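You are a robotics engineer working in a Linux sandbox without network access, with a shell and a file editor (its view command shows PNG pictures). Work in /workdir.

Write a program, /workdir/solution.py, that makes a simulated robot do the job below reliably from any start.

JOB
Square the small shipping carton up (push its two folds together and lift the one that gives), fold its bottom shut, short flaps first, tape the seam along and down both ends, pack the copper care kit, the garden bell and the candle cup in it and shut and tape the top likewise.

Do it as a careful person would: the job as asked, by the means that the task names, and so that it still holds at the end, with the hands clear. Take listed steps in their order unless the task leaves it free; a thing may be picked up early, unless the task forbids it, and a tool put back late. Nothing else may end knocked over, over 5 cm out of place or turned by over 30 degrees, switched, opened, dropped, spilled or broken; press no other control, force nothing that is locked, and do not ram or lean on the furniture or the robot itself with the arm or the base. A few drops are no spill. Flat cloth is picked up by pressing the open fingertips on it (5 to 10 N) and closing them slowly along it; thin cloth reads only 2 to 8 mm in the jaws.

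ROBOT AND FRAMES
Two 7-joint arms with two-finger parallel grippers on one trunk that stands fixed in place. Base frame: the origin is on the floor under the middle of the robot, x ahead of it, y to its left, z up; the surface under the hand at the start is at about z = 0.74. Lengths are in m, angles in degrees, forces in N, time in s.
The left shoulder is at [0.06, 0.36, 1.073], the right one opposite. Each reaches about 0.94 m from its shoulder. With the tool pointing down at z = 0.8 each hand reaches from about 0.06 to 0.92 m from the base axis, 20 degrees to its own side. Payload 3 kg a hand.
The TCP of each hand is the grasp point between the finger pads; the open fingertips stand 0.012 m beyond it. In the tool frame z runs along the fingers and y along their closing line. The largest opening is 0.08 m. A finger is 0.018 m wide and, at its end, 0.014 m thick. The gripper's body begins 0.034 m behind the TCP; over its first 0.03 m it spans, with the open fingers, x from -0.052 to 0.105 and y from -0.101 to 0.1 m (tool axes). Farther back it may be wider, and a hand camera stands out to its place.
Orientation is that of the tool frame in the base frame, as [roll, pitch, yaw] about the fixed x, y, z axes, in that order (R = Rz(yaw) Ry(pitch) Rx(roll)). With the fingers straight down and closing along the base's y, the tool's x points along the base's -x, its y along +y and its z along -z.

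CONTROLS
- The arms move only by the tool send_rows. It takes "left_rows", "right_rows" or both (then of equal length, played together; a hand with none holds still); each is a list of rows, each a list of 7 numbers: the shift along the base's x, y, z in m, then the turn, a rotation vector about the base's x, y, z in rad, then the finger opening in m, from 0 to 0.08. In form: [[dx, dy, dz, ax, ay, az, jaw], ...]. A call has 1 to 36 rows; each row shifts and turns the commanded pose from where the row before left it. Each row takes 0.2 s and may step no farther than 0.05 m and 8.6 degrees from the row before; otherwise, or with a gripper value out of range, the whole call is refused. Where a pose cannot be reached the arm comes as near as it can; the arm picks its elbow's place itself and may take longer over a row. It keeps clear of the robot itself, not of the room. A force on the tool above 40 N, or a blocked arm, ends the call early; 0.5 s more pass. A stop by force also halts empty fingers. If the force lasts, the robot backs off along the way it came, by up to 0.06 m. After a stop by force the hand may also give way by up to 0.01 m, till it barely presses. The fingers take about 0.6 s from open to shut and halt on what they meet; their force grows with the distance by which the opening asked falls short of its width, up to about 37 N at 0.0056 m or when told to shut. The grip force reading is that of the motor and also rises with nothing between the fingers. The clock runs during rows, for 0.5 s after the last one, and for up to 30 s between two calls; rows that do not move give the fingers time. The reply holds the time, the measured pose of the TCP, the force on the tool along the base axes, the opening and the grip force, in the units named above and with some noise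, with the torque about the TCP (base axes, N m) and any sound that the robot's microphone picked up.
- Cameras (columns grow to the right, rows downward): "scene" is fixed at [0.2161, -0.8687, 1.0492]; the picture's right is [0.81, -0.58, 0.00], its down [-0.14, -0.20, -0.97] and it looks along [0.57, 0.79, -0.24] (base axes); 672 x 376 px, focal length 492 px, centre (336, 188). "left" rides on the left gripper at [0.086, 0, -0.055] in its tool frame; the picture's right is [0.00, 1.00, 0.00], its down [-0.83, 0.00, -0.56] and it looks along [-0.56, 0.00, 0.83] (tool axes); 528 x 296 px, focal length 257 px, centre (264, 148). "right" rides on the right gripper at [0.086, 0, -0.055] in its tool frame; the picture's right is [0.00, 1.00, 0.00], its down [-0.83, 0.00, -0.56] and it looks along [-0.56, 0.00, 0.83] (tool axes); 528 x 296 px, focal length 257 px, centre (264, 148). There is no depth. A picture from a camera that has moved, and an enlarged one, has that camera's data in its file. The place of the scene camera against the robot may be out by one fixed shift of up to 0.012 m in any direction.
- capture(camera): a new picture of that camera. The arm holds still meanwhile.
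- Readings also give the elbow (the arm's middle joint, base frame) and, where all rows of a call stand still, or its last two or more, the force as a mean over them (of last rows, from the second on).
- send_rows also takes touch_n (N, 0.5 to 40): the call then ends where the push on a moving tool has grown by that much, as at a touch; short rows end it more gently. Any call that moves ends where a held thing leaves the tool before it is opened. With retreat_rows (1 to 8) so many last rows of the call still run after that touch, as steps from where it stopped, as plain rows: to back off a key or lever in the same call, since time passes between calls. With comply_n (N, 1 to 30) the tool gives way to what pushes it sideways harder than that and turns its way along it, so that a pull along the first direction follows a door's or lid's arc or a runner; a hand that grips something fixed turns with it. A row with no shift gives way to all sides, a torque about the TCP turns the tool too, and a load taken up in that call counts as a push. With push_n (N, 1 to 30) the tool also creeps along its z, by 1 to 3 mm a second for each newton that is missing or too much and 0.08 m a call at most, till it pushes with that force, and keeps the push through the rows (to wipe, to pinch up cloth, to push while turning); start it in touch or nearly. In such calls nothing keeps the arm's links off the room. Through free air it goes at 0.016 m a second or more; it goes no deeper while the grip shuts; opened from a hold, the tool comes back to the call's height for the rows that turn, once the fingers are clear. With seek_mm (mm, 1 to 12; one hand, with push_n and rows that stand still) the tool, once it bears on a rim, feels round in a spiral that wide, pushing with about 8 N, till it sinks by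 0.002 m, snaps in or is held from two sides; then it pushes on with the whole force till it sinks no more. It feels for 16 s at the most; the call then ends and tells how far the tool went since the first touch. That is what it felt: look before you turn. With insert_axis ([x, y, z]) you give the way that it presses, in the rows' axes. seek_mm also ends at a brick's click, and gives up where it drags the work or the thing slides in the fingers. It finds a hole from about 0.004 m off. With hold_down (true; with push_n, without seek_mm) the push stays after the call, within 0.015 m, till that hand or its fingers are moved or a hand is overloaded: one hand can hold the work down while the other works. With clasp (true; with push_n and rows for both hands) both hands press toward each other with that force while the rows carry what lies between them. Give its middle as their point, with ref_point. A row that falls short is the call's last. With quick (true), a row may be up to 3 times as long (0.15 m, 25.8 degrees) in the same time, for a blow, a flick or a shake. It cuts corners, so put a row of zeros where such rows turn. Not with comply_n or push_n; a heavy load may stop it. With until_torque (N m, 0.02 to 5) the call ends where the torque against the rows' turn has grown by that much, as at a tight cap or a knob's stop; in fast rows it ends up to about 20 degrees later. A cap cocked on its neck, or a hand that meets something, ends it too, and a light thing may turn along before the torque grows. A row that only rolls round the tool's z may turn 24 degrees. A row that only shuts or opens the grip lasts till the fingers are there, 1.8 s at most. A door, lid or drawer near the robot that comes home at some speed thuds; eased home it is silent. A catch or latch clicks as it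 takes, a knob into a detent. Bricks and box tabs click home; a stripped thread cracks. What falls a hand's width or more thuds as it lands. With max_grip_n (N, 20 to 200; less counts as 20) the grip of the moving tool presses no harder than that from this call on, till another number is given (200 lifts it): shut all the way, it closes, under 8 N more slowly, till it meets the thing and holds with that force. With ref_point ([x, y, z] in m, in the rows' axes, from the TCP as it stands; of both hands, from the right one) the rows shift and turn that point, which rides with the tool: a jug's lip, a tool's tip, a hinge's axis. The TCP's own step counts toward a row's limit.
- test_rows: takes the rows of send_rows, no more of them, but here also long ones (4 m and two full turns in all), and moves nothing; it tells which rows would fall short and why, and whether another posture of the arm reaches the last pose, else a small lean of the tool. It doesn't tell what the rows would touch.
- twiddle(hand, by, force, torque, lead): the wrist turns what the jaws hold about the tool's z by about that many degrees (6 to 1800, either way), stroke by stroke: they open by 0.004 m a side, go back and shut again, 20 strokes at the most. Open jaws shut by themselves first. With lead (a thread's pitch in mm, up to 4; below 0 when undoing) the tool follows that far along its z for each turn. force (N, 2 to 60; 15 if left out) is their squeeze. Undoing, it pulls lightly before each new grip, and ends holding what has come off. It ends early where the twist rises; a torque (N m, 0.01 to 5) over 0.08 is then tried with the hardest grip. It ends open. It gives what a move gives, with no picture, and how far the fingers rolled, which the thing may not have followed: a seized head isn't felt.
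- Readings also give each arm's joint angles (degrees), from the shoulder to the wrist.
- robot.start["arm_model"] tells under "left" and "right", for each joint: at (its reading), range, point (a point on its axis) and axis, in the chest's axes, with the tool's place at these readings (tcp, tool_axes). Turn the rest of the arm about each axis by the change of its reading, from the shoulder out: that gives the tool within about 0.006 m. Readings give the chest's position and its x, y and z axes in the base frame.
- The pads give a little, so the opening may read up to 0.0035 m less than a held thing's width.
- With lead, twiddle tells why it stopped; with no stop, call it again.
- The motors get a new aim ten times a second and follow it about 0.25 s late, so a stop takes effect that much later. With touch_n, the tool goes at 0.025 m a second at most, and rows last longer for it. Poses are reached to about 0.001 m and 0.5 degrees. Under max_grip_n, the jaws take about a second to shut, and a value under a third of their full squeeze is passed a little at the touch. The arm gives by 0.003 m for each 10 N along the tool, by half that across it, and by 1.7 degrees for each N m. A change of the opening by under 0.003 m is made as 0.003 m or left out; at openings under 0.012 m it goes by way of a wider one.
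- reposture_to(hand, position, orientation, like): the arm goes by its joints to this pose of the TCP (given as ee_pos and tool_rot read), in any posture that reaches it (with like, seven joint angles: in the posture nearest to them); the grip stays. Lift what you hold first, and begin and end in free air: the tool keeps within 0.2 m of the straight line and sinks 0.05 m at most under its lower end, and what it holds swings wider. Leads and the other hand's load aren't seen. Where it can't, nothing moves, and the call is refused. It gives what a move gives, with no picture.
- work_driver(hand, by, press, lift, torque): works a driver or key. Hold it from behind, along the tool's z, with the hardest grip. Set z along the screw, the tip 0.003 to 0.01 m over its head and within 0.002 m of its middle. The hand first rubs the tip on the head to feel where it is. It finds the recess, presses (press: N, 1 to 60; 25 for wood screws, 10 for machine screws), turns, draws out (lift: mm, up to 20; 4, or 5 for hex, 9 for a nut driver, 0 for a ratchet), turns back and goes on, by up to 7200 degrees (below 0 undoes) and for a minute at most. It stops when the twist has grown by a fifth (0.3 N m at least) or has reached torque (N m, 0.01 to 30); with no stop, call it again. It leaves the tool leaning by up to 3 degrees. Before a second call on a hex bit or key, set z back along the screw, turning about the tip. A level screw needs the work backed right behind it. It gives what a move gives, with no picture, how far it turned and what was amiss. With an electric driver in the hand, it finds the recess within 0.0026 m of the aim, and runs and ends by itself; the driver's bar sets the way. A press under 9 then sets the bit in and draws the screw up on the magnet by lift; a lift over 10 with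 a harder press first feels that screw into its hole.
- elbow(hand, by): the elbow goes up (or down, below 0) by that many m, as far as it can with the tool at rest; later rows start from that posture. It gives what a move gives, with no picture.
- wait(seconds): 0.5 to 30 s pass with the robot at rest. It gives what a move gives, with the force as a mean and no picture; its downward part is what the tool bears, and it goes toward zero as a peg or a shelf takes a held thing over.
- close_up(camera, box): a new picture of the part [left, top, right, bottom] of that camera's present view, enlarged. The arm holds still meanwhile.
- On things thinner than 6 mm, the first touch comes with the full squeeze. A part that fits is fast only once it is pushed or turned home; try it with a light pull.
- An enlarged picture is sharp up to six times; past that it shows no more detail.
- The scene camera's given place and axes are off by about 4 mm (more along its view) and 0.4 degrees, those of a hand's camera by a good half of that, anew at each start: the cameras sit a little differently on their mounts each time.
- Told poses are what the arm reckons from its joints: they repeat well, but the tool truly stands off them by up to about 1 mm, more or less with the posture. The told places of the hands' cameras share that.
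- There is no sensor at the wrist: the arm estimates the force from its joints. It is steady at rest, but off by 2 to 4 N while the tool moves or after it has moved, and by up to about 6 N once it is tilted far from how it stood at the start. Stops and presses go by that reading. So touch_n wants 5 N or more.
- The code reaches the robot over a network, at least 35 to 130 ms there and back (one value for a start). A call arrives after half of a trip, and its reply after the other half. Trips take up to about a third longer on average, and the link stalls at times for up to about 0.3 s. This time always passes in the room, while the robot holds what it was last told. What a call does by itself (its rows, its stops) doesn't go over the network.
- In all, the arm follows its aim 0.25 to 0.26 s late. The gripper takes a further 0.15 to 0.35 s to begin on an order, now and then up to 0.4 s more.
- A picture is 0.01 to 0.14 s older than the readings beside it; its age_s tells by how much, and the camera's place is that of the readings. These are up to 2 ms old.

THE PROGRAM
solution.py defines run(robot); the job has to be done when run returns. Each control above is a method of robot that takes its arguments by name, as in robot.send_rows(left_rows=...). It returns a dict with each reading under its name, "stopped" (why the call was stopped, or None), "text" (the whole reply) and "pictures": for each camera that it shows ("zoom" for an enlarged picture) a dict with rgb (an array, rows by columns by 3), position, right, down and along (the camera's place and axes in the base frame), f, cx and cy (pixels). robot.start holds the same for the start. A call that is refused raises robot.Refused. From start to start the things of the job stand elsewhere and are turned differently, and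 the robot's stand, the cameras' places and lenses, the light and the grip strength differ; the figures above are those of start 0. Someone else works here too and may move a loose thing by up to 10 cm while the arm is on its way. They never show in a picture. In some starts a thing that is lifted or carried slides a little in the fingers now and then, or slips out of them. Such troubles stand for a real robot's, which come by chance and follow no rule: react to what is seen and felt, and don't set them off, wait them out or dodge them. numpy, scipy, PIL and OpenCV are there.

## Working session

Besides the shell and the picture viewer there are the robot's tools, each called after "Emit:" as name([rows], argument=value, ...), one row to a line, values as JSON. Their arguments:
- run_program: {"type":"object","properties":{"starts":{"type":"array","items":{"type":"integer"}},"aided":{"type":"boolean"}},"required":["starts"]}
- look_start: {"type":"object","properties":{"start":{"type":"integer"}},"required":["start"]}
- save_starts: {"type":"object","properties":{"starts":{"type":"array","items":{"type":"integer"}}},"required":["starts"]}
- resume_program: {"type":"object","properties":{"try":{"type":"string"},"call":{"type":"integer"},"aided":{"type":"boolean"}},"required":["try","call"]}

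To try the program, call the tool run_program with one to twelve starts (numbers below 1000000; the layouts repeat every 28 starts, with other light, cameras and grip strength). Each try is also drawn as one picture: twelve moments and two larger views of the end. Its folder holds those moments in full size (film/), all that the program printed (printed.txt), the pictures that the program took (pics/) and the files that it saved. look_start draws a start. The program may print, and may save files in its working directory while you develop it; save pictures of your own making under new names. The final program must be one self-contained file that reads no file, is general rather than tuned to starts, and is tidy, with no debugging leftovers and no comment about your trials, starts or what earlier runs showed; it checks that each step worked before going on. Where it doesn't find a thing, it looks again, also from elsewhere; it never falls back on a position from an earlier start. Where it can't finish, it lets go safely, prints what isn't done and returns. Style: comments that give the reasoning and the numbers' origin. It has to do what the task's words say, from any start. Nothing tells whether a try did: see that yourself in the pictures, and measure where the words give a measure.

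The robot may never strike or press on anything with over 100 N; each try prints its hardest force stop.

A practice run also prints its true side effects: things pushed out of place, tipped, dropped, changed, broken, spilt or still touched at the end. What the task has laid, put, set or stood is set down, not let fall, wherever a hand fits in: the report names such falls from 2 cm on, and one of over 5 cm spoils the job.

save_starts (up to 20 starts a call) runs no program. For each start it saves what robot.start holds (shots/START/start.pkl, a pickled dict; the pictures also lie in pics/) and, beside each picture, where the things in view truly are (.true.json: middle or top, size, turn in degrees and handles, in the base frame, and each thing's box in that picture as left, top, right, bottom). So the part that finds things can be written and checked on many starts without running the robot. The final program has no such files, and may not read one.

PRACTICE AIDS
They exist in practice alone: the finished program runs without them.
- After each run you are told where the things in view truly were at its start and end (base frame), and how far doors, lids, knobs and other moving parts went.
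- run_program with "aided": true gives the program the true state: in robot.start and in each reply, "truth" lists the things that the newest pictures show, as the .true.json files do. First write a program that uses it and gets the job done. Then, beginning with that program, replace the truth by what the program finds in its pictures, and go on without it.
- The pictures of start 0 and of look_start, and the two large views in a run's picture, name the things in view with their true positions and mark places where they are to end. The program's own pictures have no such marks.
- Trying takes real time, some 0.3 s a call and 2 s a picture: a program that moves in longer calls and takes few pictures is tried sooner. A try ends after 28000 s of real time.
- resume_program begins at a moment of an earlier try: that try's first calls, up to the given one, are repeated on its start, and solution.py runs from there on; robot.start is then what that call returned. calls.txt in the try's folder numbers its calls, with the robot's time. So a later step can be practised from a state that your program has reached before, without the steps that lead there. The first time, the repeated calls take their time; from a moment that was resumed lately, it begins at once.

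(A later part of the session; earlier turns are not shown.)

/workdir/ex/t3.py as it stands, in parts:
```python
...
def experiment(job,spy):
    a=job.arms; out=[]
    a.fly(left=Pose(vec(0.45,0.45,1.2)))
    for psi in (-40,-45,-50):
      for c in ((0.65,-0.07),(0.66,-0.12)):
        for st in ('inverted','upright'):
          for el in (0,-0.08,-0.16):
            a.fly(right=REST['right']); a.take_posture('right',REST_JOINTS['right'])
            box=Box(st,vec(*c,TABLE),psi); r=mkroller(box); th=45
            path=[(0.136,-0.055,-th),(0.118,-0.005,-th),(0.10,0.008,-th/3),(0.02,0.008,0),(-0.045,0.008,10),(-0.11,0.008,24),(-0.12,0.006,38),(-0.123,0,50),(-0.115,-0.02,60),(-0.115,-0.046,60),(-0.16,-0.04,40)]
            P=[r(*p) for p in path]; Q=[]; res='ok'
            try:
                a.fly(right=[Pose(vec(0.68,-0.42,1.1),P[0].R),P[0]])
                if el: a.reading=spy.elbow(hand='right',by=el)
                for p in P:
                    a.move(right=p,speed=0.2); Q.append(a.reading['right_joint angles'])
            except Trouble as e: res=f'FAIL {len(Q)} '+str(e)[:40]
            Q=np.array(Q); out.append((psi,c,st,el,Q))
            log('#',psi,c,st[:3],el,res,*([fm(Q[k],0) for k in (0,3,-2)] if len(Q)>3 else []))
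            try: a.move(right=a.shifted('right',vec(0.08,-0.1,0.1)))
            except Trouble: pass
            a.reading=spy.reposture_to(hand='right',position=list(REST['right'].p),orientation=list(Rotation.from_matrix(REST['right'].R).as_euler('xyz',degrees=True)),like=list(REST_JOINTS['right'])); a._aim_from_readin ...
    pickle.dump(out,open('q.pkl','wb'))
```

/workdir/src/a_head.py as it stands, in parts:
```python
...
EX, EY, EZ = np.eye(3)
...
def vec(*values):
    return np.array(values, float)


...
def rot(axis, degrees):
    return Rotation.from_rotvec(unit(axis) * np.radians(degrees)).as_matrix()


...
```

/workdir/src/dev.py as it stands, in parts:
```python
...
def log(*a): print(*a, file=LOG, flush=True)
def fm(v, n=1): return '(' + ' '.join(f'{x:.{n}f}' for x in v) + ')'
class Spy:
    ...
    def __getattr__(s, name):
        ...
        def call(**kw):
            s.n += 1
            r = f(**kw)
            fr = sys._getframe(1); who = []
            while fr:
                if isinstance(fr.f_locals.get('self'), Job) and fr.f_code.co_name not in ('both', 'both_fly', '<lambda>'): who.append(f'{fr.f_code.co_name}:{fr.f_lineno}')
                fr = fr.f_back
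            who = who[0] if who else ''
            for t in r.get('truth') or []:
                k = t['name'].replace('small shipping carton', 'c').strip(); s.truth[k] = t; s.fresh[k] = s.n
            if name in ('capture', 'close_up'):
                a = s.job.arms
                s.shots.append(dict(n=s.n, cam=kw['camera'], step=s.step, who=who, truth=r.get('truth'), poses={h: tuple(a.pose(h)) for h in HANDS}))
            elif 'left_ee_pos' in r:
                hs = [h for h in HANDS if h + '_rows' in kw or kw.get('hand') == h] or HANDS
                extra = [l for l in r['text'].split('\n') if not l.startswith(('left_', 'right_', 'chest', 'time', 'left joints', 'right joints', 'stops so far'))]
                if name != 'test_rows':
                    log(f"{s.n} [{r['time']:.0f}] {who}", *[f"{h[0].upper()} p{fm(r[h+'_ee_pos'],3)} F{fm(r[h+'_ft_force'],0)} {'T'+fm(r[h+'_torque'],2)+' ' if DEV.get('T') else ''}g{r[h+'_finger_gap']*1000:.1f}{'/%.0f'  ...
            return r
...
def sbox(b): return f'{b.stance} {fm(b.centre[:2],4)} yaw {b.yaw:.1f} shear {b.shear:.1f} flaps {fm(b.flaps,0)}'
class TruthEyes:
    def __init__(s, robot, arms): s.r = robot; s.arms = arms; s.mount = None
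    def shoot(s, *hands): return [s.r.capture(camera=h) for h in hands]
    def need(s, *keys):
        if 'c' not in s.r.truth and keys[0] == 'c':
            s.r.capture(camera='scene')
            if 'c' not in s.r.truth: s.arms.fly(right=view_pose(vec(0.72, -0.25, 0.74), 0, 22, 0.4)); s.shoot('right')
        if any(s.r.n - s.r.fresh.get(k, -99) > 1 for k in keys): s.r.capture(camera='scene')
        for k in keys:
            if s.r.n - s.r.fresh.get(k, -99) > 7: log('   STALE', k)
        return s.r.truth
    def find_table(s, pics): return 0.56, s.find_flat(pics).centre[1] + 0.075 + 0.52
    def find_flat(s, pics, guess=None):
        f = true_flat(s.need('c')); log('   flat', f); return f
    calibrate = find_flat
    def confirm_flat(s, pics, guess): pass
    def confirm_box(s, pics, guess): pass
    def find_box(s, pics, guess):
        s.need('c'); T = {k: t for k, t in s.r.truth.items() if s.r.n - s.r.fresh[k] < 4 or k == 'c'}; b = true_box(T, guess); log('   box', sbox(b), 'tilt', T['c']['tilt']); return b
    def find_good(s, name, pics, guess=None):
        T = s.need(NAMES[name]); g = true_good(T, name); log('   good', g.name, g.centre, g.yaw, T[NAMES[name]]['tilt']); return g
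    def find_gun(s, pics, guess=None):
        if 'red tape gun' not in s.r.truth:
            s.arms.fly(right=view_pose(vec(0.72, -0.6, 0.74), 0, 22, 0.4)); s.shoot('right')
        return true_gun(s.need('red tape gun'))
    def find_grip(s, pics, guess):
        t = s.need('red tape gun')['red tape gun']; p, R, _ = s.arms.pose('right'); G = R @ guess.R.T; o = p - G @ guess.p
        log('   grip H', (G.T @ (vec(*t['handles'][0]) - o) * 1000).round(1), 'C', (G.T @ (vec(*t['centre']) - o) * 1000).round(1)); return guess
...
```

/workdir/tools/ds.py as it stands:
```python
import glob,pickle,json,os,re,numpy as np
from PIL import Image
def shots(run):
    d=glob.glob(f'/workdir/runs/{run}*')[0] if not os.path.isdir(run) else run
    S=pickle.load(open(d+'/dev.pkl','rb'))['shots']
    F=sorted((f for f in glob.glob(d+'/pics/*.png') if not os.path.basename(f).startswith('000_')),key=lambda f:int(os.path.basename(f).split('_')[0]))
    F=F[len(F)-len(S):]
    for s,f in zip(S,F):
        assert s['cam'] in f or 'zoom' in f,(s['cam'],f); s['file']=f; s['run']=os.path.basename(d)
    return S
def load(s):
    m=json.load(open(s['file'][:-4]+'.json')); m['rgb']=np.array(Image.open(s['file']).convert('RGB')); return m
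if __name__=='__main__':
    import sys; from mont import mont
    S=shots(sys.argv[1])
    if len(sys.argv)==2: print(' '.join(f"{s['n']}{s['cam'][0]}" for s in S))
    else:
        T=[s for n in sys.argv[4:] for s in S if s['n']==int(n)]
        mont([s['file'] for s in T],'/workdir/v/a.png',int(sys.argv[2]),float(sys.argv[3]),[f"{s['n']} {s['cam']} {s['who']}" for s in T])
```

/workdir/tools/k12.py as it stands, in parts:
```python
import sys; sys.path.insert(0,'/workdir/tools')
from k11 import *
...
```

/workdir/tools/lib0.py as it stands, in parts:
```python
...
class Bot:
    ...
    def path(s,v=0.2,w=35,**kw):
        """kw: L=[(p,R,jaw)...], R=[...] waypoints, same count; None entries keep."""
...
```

View /workdir/v/a.png

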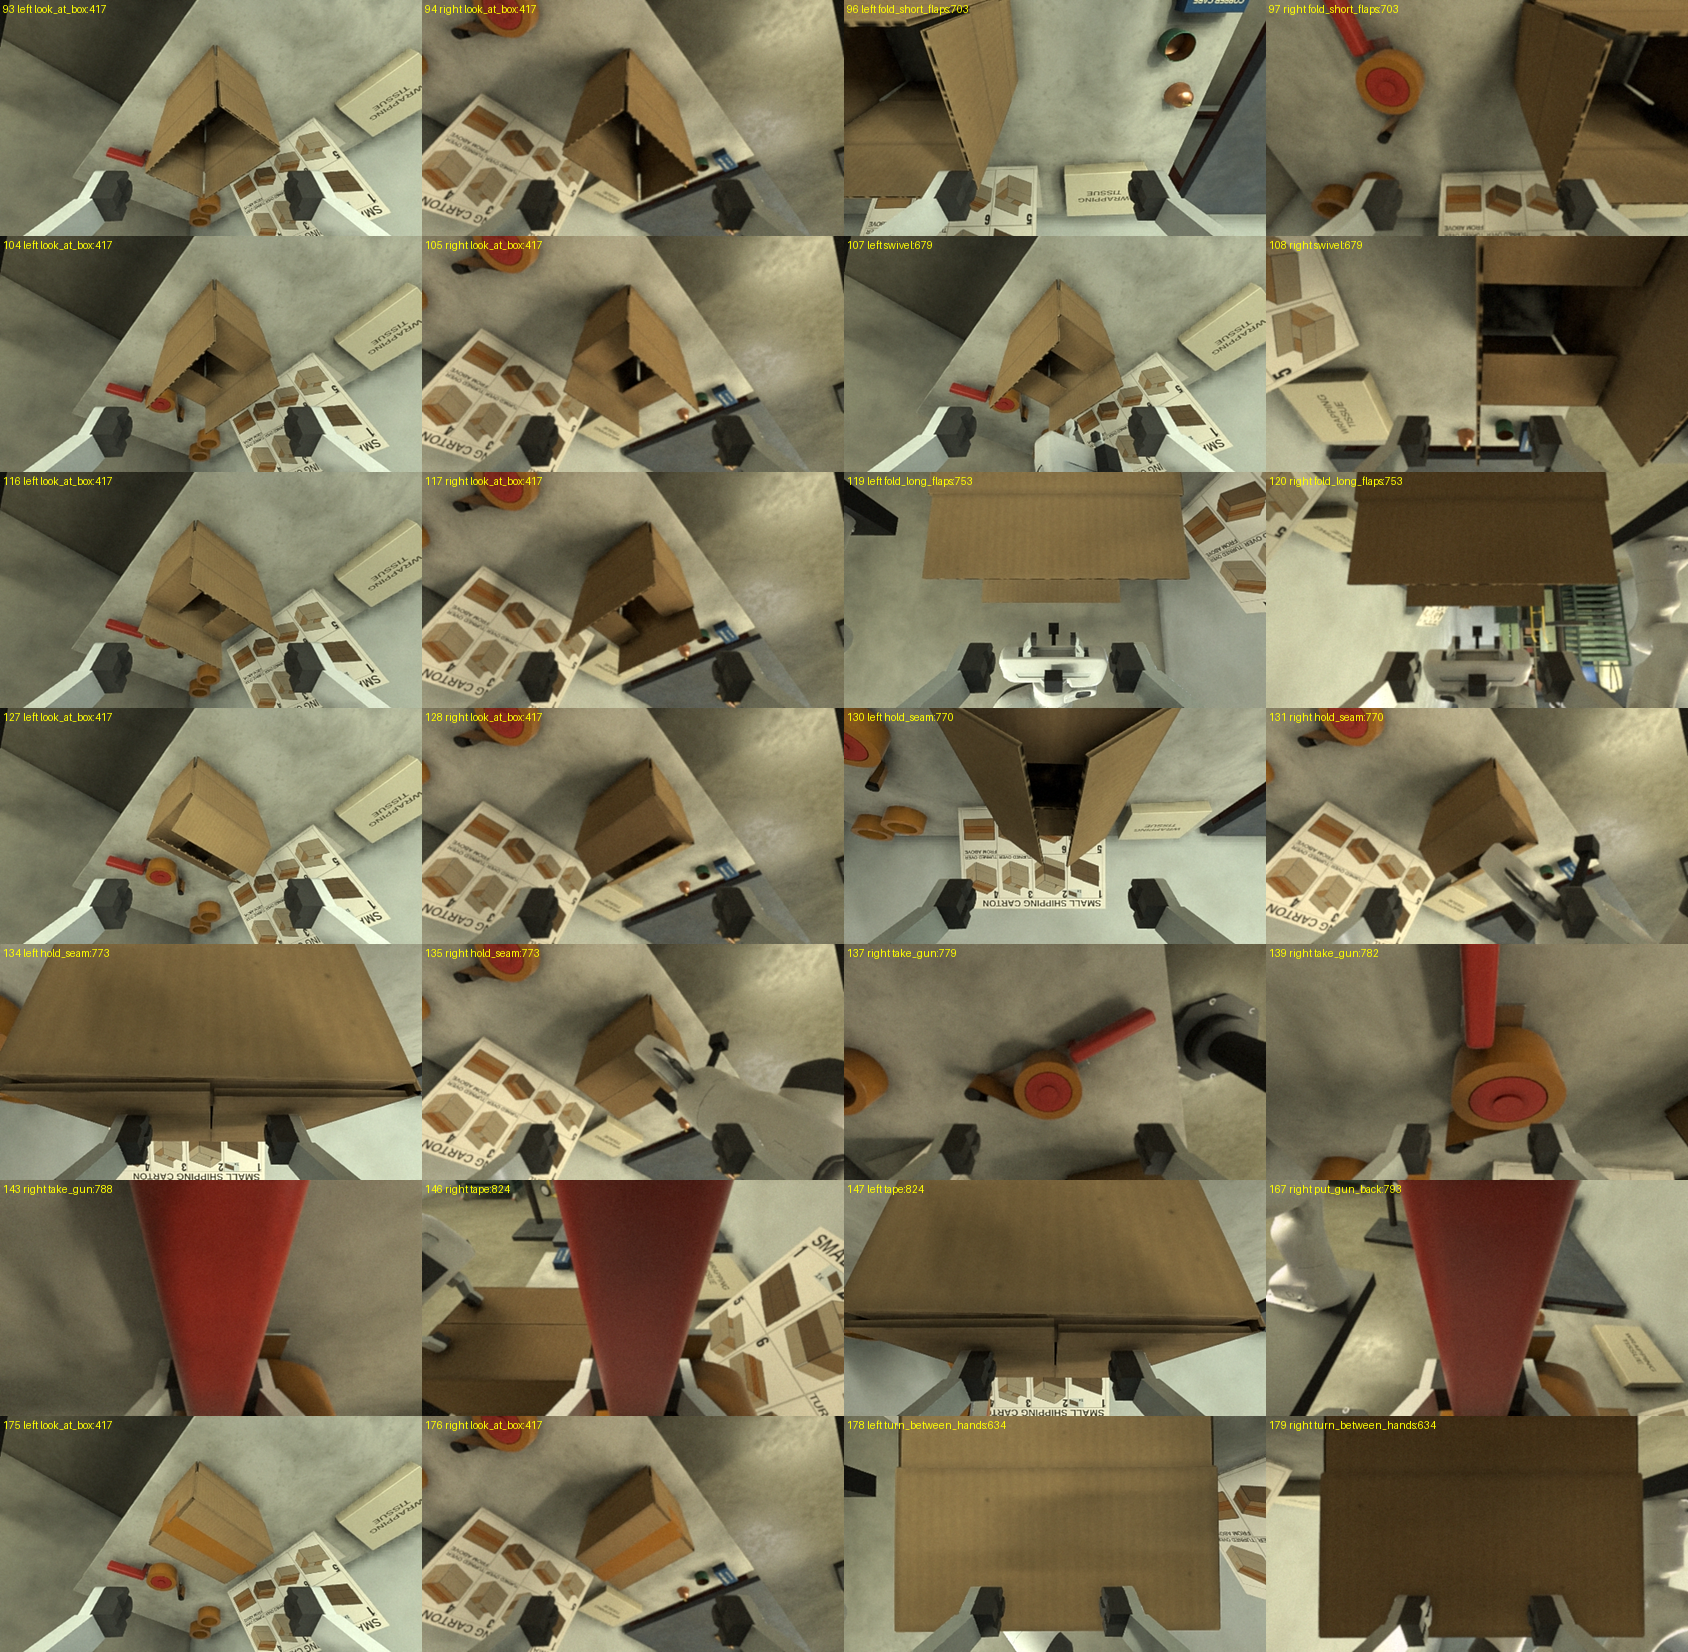

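```bash
cd /workdir && python3 tools/ds.py 067_start22 4 0.8 188 189 191 192 197 198 207 208 247 248 250 251 255 256 262 263 274 275 285 286 297 298 308 309 315 316 358 359
```

```text
(no output)
```

View /workdir/v/a.png

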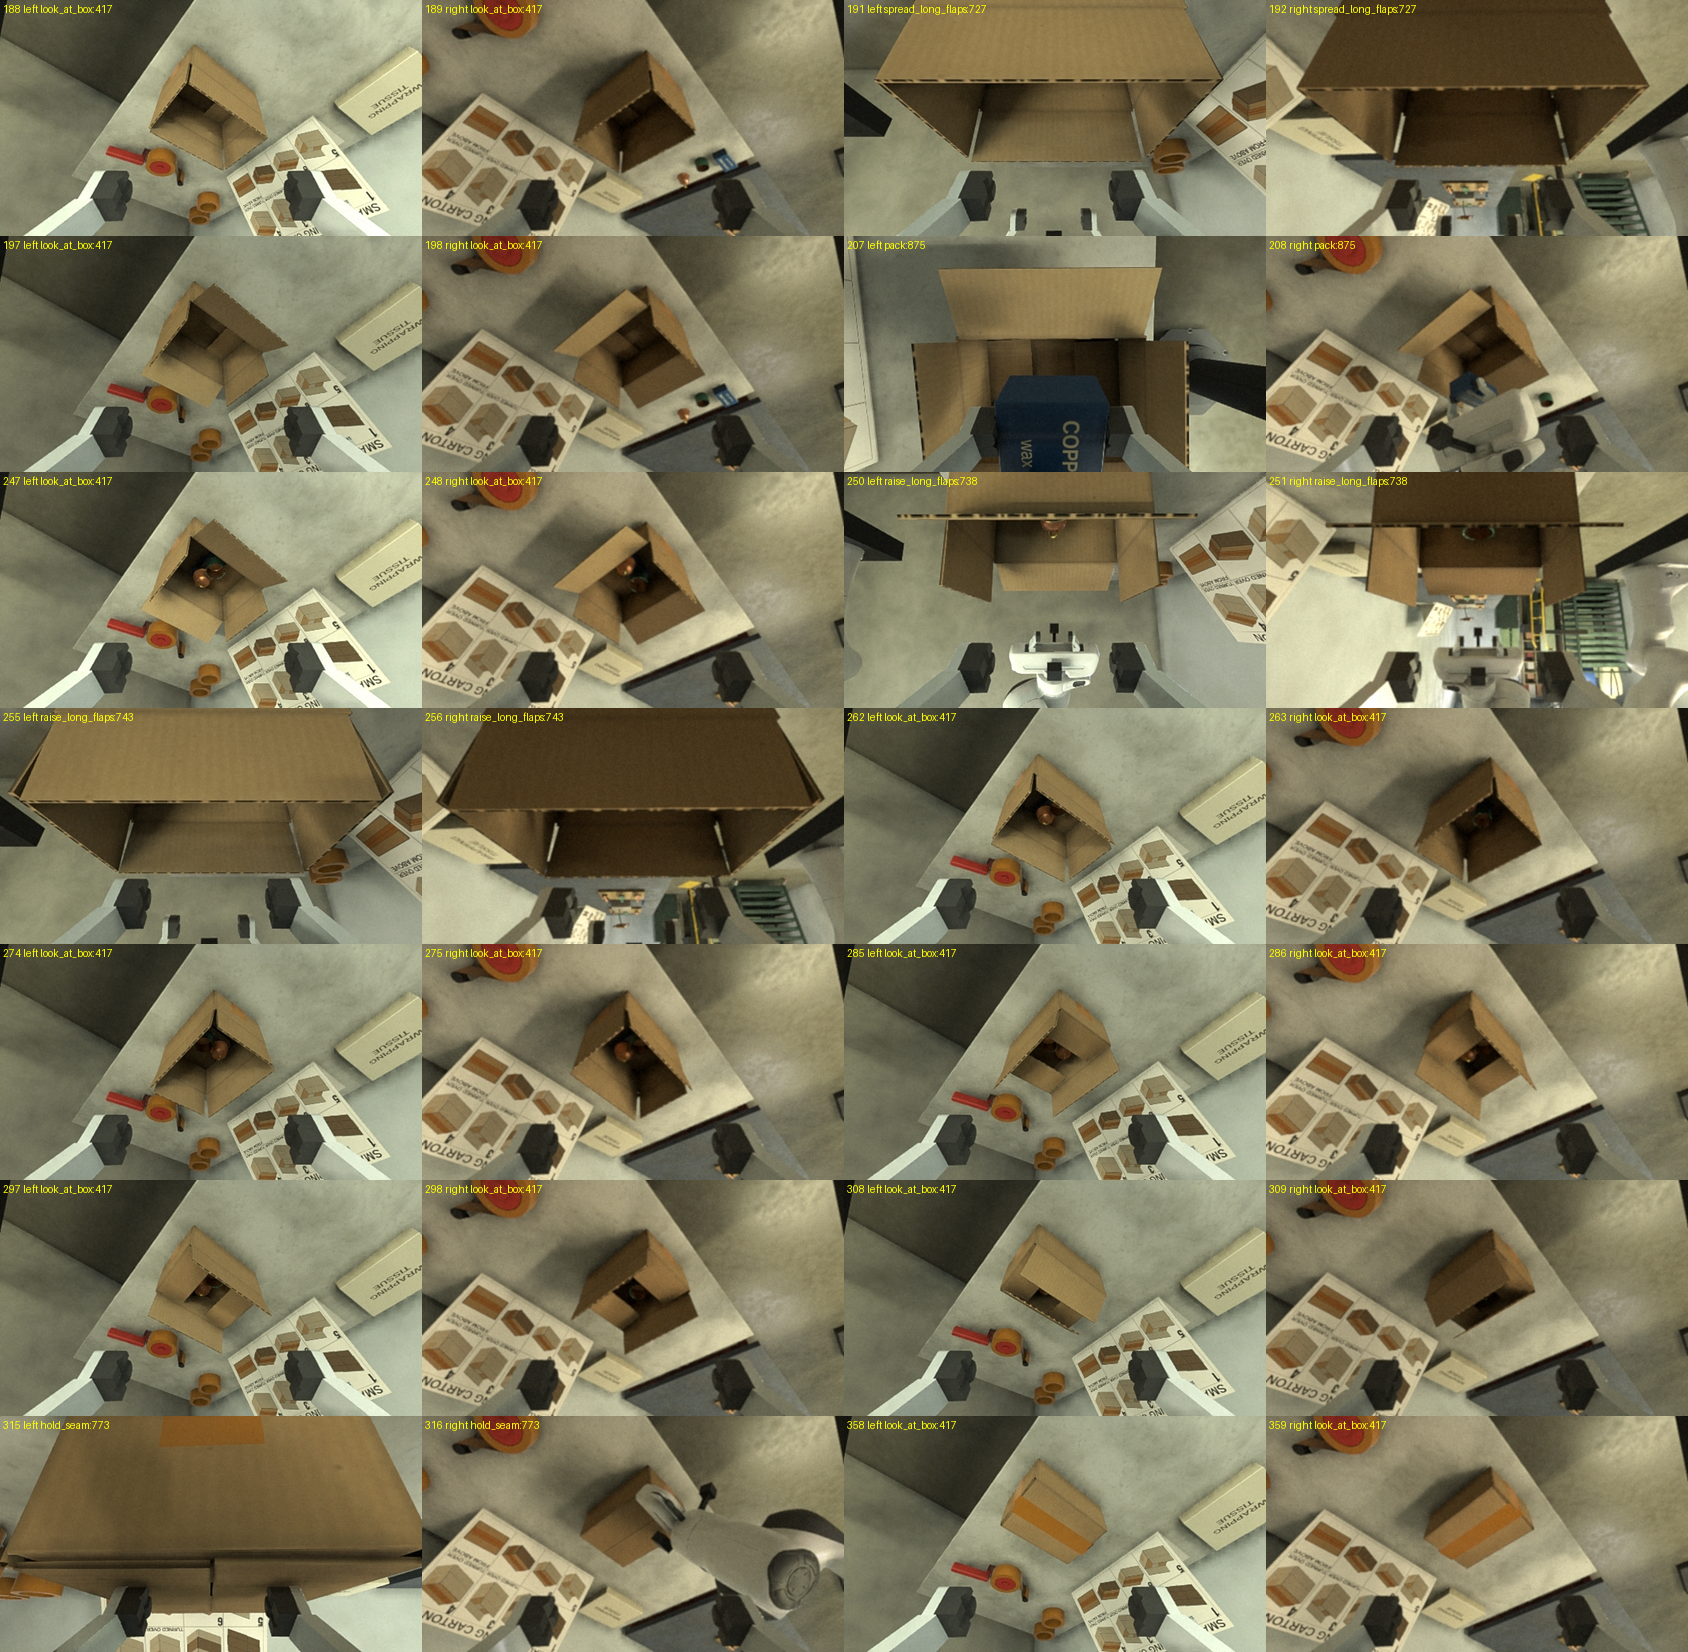

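```bash
cd /workdir && mkdir -p vis && cat > vis/lib.py <<'E'
import sys,glob,json,os,pickle,time
sys.path.insert(0,'/workdir/tools'); os.chdir('/workdir')
import ds
from PIL import Image
SRC=''.join(open(f).read() for f in sorted(glob.glob('/workdir/src/[a-y]_*.py')))
exec(SRC)
np.set_printoptions(precision=4,suppress=True,linewidth=200)
_d=open('/workdir/src/dev.py').read()
exec(_d[_d.index("NAMES = "):_d.index("class TruthEyes")])
def fm(v, n=1): return '(' + ' '.join(f'{x:.{n}f}' for x in v) + ')'
def tdict(*truths):
    return {t['name'].replace('small shipping carton','c').strip():t for T in truths for t in (T or [])}
def loadpic(f):
    m=json.load(open(f[:-4]+'.json')); m['rgb']=np.array(Image.open(f).convert('RGB')); return m
def proj(m,P):
    d=np.atleast_2d(P)-np.array(m['position']); z=d@np.array(m['along'])
    return np.stack([m['cx']+m['f']*(d@np.array(m['right']))/z, m['cy']+m['f']*(d@np.array(m['down']))/z],1)
def sheet(ims,out='v/a.png',cols=3,scale=1.0,labels=None):
    ims=[cv2.resize(i,None,fx=scale,fy=scale,interpolation=cv2.INTER_AREA if scale<1 else cv2.INTER_CUBIC) if scale!=1 else i.copy() for i in ims]
    h=max(i.shape[0] for i in ims); w=max(i.shape[1] for i in ims); R=(len(ims)+cols-1)//cols
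    M=np.zeros((h*R,w*cols,3),np.uint8)
    for k,i in enumerate(ims):
        if i.ndim==2: i=np.dstack([i]*3)
        i=np.ascontiguousarray(i)
        if labels: cv2.putText(i,str(labels[k]),(3,12),0,0.4,(255,255,0),1)
        M[(k//cols)*h:(k//cols)*h+i.shape[0],(k%cols)*w:(k%cols)*w+i.shape[1]]=i
    Image.fromarray(M).save(out)
E
python3 - <<'E'
exec(open('/workdir/vis/lib.py').read())
print(json.load(open('runs/049_start0/truth.json')).__class__, os.listdir('runs/049_start0/pics'))
m=json.load(open('runs/067_start22/pics/002_left.json')); print(m)
def modes(rgb):
    L=np.log(cv2.GaussianBlur(rgb.astype(np.float32),(0,0),1.2)+2); u=L[...,0]-L[...,2]; v=L[...,1]-(L[...,0]+L[...,2])/2
    ok=(L[...,1]>np.log(70))
    out=[]
    for lo,hi in ((-0.1,0.5),(0.6,1.6)):
        k=ok&(u>lo)&(u<hi) if lo<0 else (u>lo)&(u<hi)
        if k.sum()<300: out.append('-'); continue
        out.append(f'{np.percentile(u[k],10):.2f}/{np.median(u[k]):.2f}/{np.percentile(u[k],90):.2f} v{np.median(v[k]):.2f}')
    return out
for d in sorted(glob.glob('runs/049_*')):
    print(d[9:],end=' ')
    for f in sorted(glob.glob(d+'/pics/*.png'))[3:5]: print(f[-9:-4],*modes(loadpic(f)['rgb']),end=' | ')
    print()
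for s in ds.shots('067_start22')[::5]: print(s['n'],s['cam'],*modes(ds.load(s)['rgb']))
E
```

```text
<class 'list'> ['014_left.png', '002_left.png', '012_right.png', '000_scene.png', '000_left.json', '003_right.png', '018_right.png', '000_left.png', '017_left.json', '000_scene.json', '011_left.png', '009_right.json', '000_right.png', '011_left.json', '018_right.json', '017_left.png', '002_left.json', '009_right.png', '006_right.json', '014_left.json', '005_left.json', '006_right.png', '005_left.png', '003_right.json', '012_right.json', '000_right.json']
{'position': [0.5359, 0.1207, 1.2668], 'right': [0.0047, 1.0, 0.0006], 'down': [0.9248, -0.0046, 0.3805], 'along': [0.3805, -0.0013, -0.9248], 'f': 257.0, 'cx': 264.0, 'cy': 148.0, 'age_s': 0.095}
start0 _left 0.04/0.19/0.29 v0.08 0.69/0.72/0.84 v0.13 | right 0.16/0.20/0.25 v0.11 0.68/0.71/1.29 v0.15 | 
start13 _left 0.00/0.15/0.26 v0.10 0.63/0.66/0.72 v0.14 | right 0.20/0.24/0.30 v0.09 0.70/0.73/1.33 v0.14 | 
start15 _left -0.04/0.11/0.21 v0.09 0.61/0.63/0.66 v0.13 | right 0.22/0.26/0.31 v0.10 0.72/0.75/1.34 v0.14 | 
start17 _left -0.03/0.13/0.23 v0.12 0.64/0.66/0.74 v0.17 | right 0.18/0.21/0.26 v0.10 0.68/0.71/1.23 v0.15 | 
start21 _left 0.02/0.17/0.26 v0.12 0.66/0.69/0.88 v0.17 | right 0.24/0.28/0.33 v0.11 0.73/0.76/1.37 v0.16 | 
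start22 _left 0.01/0.16/0.26 v0.10 0.65/0.68/0.77 v0.15 | right 0.27/0.30/0.35 v0.11 0.76/0.80/1.39 v0.15 | 
start25 _left 0.13/0.28/0.39 v0.13 0.77/0.81/0.85 v0.19 | right 0.19/0.22/0.28 v0.12 0.70/0.73/1.28 v0.17 | 
start26 _left 0.04/0.19/0.30 v0.10 0.71/0.73/0.84 v0.15 | right 0.21/0.24/0.29 v0.10 0.71/0.74/1.38 v0.14 | 
start3 _left 0.03/0.18/0.29 v0.10 0.67/0.70/0.77 v0.15 | right 0.23/0.27/0.32 v0.11 0.73/0.78/1.38 v0.16 | 
start5 _left 0.04/0.19/0.29 v0.09 0.68/0.71/0.80 v0.13 | right 0.18/0.22/0.27 v0.11 0.67/0.70/1.26 v0.16 | 
start7 _left 0.05/0.20/0.30 v0.11 0.69/0.72/0.76 v0.16 | right 0.13/0.18/0.23 v0.12 0.64/0.67/1.28 v0.16 | 
start9 _left 0.05/0.20/0.30 v0.12 0.70/0.73/0.81 v0.17 | right 0.14/0.18/0.22 v0.11 0.65/0.67/1.29 v0.15 | 
2 left 0.00/0.16/0.26 v0.10 0.65/0.68/1.01 v0.15
27 left 0.00/0.16/0.26 v0.10 0.65/0.68/0.99 v0.15
51 left 0.10/0.19/0.28 v0.11 0.65/0.68/1.10 v0.15
62 right 0.25/0.29/0.38 v0.10 0.76/0.79/0.81 v0.14
82 left 0.08/0.17/0.21 v0.09 0.61/0.63/0.67 v0.15
97 right 0.24/0.30/0.34 v0.11 0.72/0.89/1.42 v0.16
116 left 0.10/0.19/0.27 v0.11 0.62/0.66/0.97 v0.15
128 right 0.21/0.29/0.36 v0.09 0.73/0.84/1.42 v0.14
137 right 0.28/0.30/0.35 v0.09 0.82/1.33/1.52 v0.17
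167 right 0.18/0.25/0.38 v0.10 0.84/1.04/1.30 v-0.24
188 left 0.10/0.19/0.29 v0.10 0.62/0.65/1.25 v0.15
198 right 0.21/0.29/0.36 v0.10 0.68/0.79/1.44 v0.14
213 left 0.15/0.19/0.29 v0.10 0.62/0.75/1.08 v0.16
229 left 0.15/0.19/0.28 v0.10 0.62/0.79/1.08 v0.16
244 left 0.14/0.21/0.27 v0.10 0.61/0.69/1.03 v0.15
255 left 0.09/0.22/0.25 v0.10 0.62/0.65/0.73 v0.15
266 right 0.26/0.31/0.34 v0.11 0.74/1.05/1.45 v0.20
285 left 0.10/0.19/0.27 v0.11 0.62/0.69/1.31 v0.15
298 right 0.21/0.29/0.36 v0.09 0.75/0.91/1.44 v0.15
311 left 0.09/0.16/0.23 v0.09 0.63/0.72/1.13 v0.15
319 scene 0.09/0.18/0.24 v0.10 0.65/0.86/1.26 v0.15
350 right 0.18/0.26/0.38 v0.10 0.78/1.05/1.28 v-0.24
```

```bash
cd /workdir && python3 - <<'E'
exec(open('/workdir/vis/lib.py').read())
S={s['n']:s for s in ds.shots('067_start22')}
ims=[]
for n in (2,3,117,202,244,137,358):
    rgb=ds.load(S[n])['rgb']; L=np.log(cv2.GaussianBlur(rgb.astype(np.float32),(0,0),0.7)+4)
    u0,v0=(0.17,0.1) if S[n]['cam']=='left' else (0.29,0.1)
    u=L[...,0]-L[...,2]-u0; v=L[...,1]-(L[...,0]+L[...,2])/2-v0
    cm=lambda x,lo,hi: cv2.applyColorMap(np.clip((x-lo)/(hi-lo)*255,0,255).astype(np.uint8),cv2.COLORMAP_TURBO)[...,::-1]
    ims+=[rgb,cm(u,-0.6,1.2),cm(v,-0.4,0.4)]
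bar=np.repeat(cv2.applyColorMap(np.linspace(0,255,528).astype(np.uint8)[None],cv2.COLORMAP_TURBO)[...,::-1],12,0)
ims[1]=ims[1].copy(); ims[1][:12]=bar
sheet(ims,scale=0.85)
E
```

```text
(no output)
```

View /workdir/v/a.png

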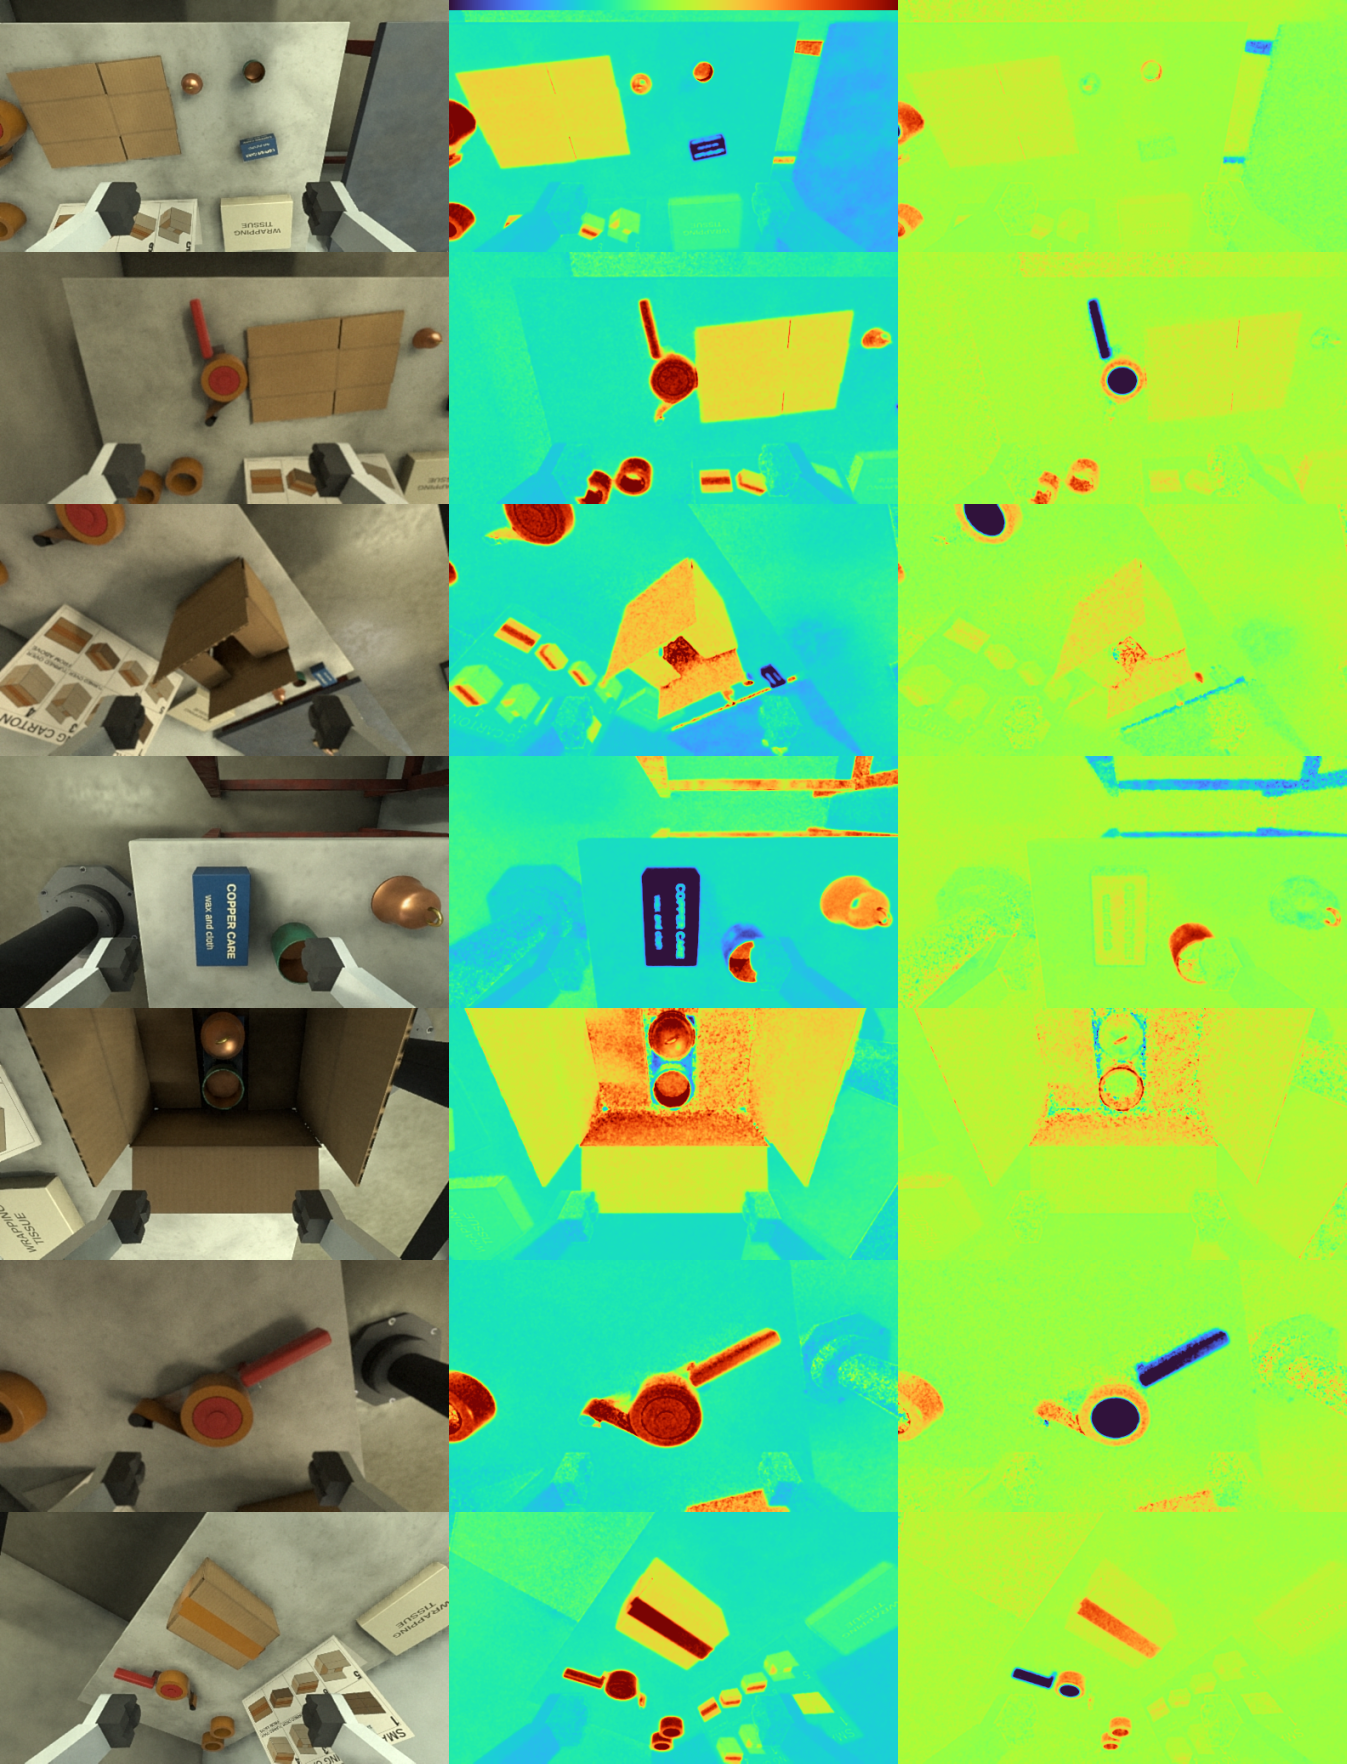

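```bash
cd /workdir && python3 - <<'E'
exec(open('/workdir/vis/lib.py').read())
S={s['n']:s for s in ds.shots('067_start22')}
for ns in ((51,52),(79,80),(127,128),(197,198)):
    T=tdict(*[S[n]['truth'] for n in ns]); c=T['c']; print(ns,{k:v for k,v in c.items() if k!='name'})
    for k,t in T.items():
        if k.startswith('c ') : print('  ',k[2:],fm((vec(*t['centre'])-vec(*c['centre']))@rot(EZ,c['yaw'])*1000,0),fm(vec(*t['size'])*1000,0),t.get('now'))
T=tdict(S[137]['truth']); print({k:v for k,v in T.items() if 'gun' in k})
E
grep -h "box " runs/067_start22/log.txt runs/067_start17/log.txt runs/051*/log.txt| cut -c1-100 | head -40
```

```text
   box lying (0.6892 -0.0305) yaw 87.0 shear -4.2 flaps (-0 0 0 0) tilt 0
   box inverted (0.6783 -0.0998) yaw 90.0 shear 0.6 flaps (-0 0 0 0) tilt 90
   box inverted (0.6780 -0.0980) yaw 91.0 shear 1.1 flaps (92 97 0 0) tilt 90
   box inverted (0.6816 -0.1010) yaw 0.0 shear 2.6 flaps (92 97 0 -1) tilt 90
   box inverted (0.6818 -0.1005) yaw 0.0 shear 2.6 flaps (92 97 53 53) tilt 90
   box inverted (0.6818 -0.0998) yaw 0.0 shear 2.6 flaps (92 97 90 90) tilt 90
   box inverted (0.6829 -0.0950) yaw 1.0 shear 2.6 flaps (92 97 90 90) tilt 90
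== 10 turn the box over (call 176)
   box upright (0.6805 -0.1005) yaw 0.0 shear -2.6 flaps (0 -0 1 0) tilt 90
   box upright (0.6805 -0.1010) yaw 0.0 shear -2.6 flaps (0 -0 -61 -60) tilt 90
   box upright (0.6806 -0.1010) yaw 0.0 shear -2.6 flaps (0 -0 -61 -60) tilt 90
   box upright (0.6800 -0.1010) yaw 0.0 shear -2.6 flaps (0 -0 7 7) tilt 90
   box upright (0.6799 -0.1010) yaw 0.0 shear -2.6 flaps (0 -0 -7 -7) tilt 90
   box upright (0.6799 -0.0998) yaw 90.0 shear -2.6 flaps (0 -0 -7 -6) tilt 90
   box upright (0.6790 -0.0992) yaw 90.0 shear -2.6 flaps (96 95 -7 -6) tilt 90
   box upright (0.6779 -0.1003) yaw 0.0 shear -2.6 flaps (96 94 -7 -6) tilt 90
   box upright (0.6780 -0.1005) yaw 0.0 shear -2.6 flaps (96 94 40 42) tilt 90
   box upright (0.6780 -0.1000) yaw 0.0 shear -2.6 flaps (96 94 90 90) tilt 90
   box upright (0.6789 -0.0970) yaw 0.0 shear -2.6 flaps (96 94 90 90) tilt 90
   box lying (0.6800 -0.1320) yaw 88.0 shear -5.9 flaps (-0 -0 0 0) tilt 0
   box inverted (0.6690 -0.1000) yaw 91.0 shear 0.8 flaps (-0 -0 0 0) tilt 90
   box inverted (0.6683 -0.1018) yaw 91.0 shear 0.7 flaps (97 93 0 0) tilt 90
   box inverted (0.6836 -0.1003) yaw 0.0 shear 2.6 flaps (96 93 0 -1) tilt 90
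   box inverted (0.6833 -0.1005) yaw 0.0 shear 2.6 flaps (96 93 53 52) tilt 90
   box inverted (0.6833 -0.1027) yaw 0.0 shear 2.6 flaps (96 93 90 90) tilt 90
   box lying (0.6780 -0.1305) yaw 92.0 shear -4.5 flaps (-0 0 0 0) tilt 0
   box inverted (0.6765 -0.1000) yaw 90.0 shear 0.6 flaps (-0 0 0 0) tilt 90Traceback (most recent call last):
  File "<stdin>", line 4, in <module>
KeyError: 'c'
```

```bash
cd /workdir && python3 - <<'E'
exec(open('/workdir/vis/lib.py').read())
S={s['n']:s for s in ds.shots('067_start22')}
print([ (n,len(s['truth'] or []), 'c' in tdict(s['truth'])) for n,s in S.items() if n<90])
for ns in ((2,3,41),(79,80),(127,128),(197,198)):
    T=tdict(*[S[n]['truth'] for n in ns]); 
    if 'c' not in T: print(ns,list(T)); continue
    c=T['c']; print(ns,{k:v for k,v in c.items() if k!='name'})
    for k,t in T.items():
        if k.startswith('c ') : print('  ',k[2:],fm((vec(*t['centre'])-vec(*c['centre']))@rot(EZ,c['yaw'])*1000,0),fm(vec(*t['size'])*1000,0),t.get('now'))
T=tdict(S[137]['truth']); print({k:v for k,v in T.items() if 'gun' in k})
E
```

```text
[(2, 6, True), (3, 6, True), (6, 16, True), (15, 5, False), (18, 10, False), (27, 6, True), (30, 12, True), (39, 6, True), (41, 16, True), (47, 15, True), (51, 4, False), (52, 4, False), (54, 14, False), (56, 15, True), (60, 16, True), (62, 16, True), (66, 16, True), (67, 16, True), (79, 12, True), (80, 12, True), (82, 16, True), (83, 16, True)]
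(2, 3, 41) {'centre': [0.72, -0.118, 0.742], 'size': [0.22, 0.111, 0.004], 'yaw': -84.0, 'tilt': 0, 'foot_top_z': [0.74, 0.743]}Traceback (most recent call last):
  File "<stdin>", line 9, in <module>
KeyError: 'centre'
```

```bash
cd /workdir && python3 - <<'E'
exec(open('/workdir/vis/lib.py').read())
S={s['n']:s for s in ds.shots('067_start22')}
for ns in ((66,67),(82,83),(127,128,130),(197,198,207)):
    T=tdict(*[S[n]['truth'] for n in ns]); 
    c=T['c']; print(ns,{k:v for k,v in c.items() if k!='name'})
    for k,t in T.items():
        if k.startswith('c ') and 'centre' in t: print('  ',k[2:],fm((vec(*t['centre'])-vec(*c['centre']))@rot(EZ,c['yaw'])*1000,0),fm(vec(*t['size'])*1000,0),t.get('now'))
T=tdict(S[137]['truth']); print({k:v for k,v in T.items() if 'gun' in k}); print([t for t in S[66]['truth'] if 'centre' not in t][:1])
E
```

```text
(66, 67) {'centre': [0.69, -0.011, 0.742], 'size': [0.22, 0.111, 0.004], 'yaw': -93.0, 'tilt': 0, 'foot_top_z': [0.74, 0.743]}Traceback (most recent call last):
  File "<stdin>", line 7, in <module>
KeyError: 'size'
```

```bash
cd /workdir && python3 - <<'E'
exec(open('/workdir/vis/lib.py').read())
S={s['n']:s for s in ds.shots('067_start22')}
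for ns in ((66,67),(82,83),(127,128,130),(197,198,207)):
    T=tdict(*[S[n]['truth'] for n in ns]); 
    c=T['c']; print(ns,c['centre'],c['yaw'],c['tilt'])
    print('; '.join(f"{k[2:]} {fm((vec(*t['centre'])-vec(*c['centre']))@rot(EZ,c['yaw'])*1000,0)} {t.get('now')}" for k,t in T.items() if k.startswith('c ') and 'centre' in t))
T=tdict(S[137]['truth']); print({k:v for k,v in T.items() if 'gun' in k}); print([t for t in S[66]['truth'] if 'size' not in t][:2])
E
```

```text
(66, 67) [0.69, -0.011, 0.742] -93.0 0
left wall (-35 0 6) 2.0; right wall (185 -0 2) 2.0; left bottom flap (-35 -89 6) 0.0; back wall (150 -0 9) 178.0; left top flap (-35 90 6) 0.0; right bottom flap (185 -90 2) 0.0; back top flap (150 94 9) 0.0; back bottom flap (149 -94 9) 0.0; front bottom flap (-0 -93 0) 0.1; front top flap (0 94 0) 0.0; right top flap (186 90 2) -0.0
(82, 83) [0.69, -0.025, 0.742] -93.0 0
left wall (-106 -1 77) 85.8; right wall (117 -1 76) 85.8; left bottom flap (-106 -90 77) -0.0; right bottom flap (117 -91 76) 0.0; right top flap (117 89 76) 0.0; left top flap (-106 90 77) -0.0; back wall (11 -0 153) 94.2; back bottom flap (10 -95 153) 0.0; back top flap (11 94 153) 0.0; front bottom flap (-0 -94 0) 0.1
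(127, 128, 130) [0.685, -0.024, 0.871] 180.0 90
back bottom flap (6 123 79) 53.1; front bottom flap (-0 30 79) 52.6; right bottom flap (77 78 48) 97.0; back wall (7 153 0) 92.6; right wall (115 76 0) 87.4; left bottom flap (-71 75 51) 91.9; left wall (-109 77 0) 87.4; right top flap (115 76 -89) -0.0; back top flap (7 153 -93) 0.2; left top flap (-109 77 -89) -0.0
(197, 198, 207) [0.677, -0.024, 0.797] 0.0 90
left top flap (-108 -77 90) -0.0; front top flap (0 33 75) -60.9; back top flap (7 -187 75) -60.3; left wall (-108 -77 0) 87.4; right top flap (115 -77 90) 0.0; back wall (7 -154 0) 92.6; right wall (115 -77 0) 87.4; back bottom flap (7 -115 -55) 90.2; right bottom flap (77 -78 -49) 93.7; left bottom flap (-70 -75 -51) 90.0; front bottom flap (0 -38 -55) 90.3
{'red tape gun': {'name': 'red tape gun', 'centre': [0.7, -0.458, 0.769], 'size': [0.307, 0.125, 0.058], 'yaw': 11.0, 'tilt': 0, 'foot_top_z': [0.74, 0.798], 'handles': [[0.612, -0.493, 0.769]]}}
[{'name': 'small shipping carton left wall', 'centre': [0.692, 0.024, 0.748], 'moves': 'turns', 'axis': [-1.0, 0.06, 0.0], 'pivot': [0.688, -0.051, 0.749], 'now': 2.0, 'shut_open': [90.0, 0.0]}, {'name': 'small shipping carton right wall', 'centre': [0.68, -0.196, 0.744], 'moves': 'turns', 'axis': [-1.0, 0.06, 0.0], 'pivot': [0.684, -0.121, 0.743], 'now': 2.0, 'shut_open': [90.0, 0.0]}]
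```

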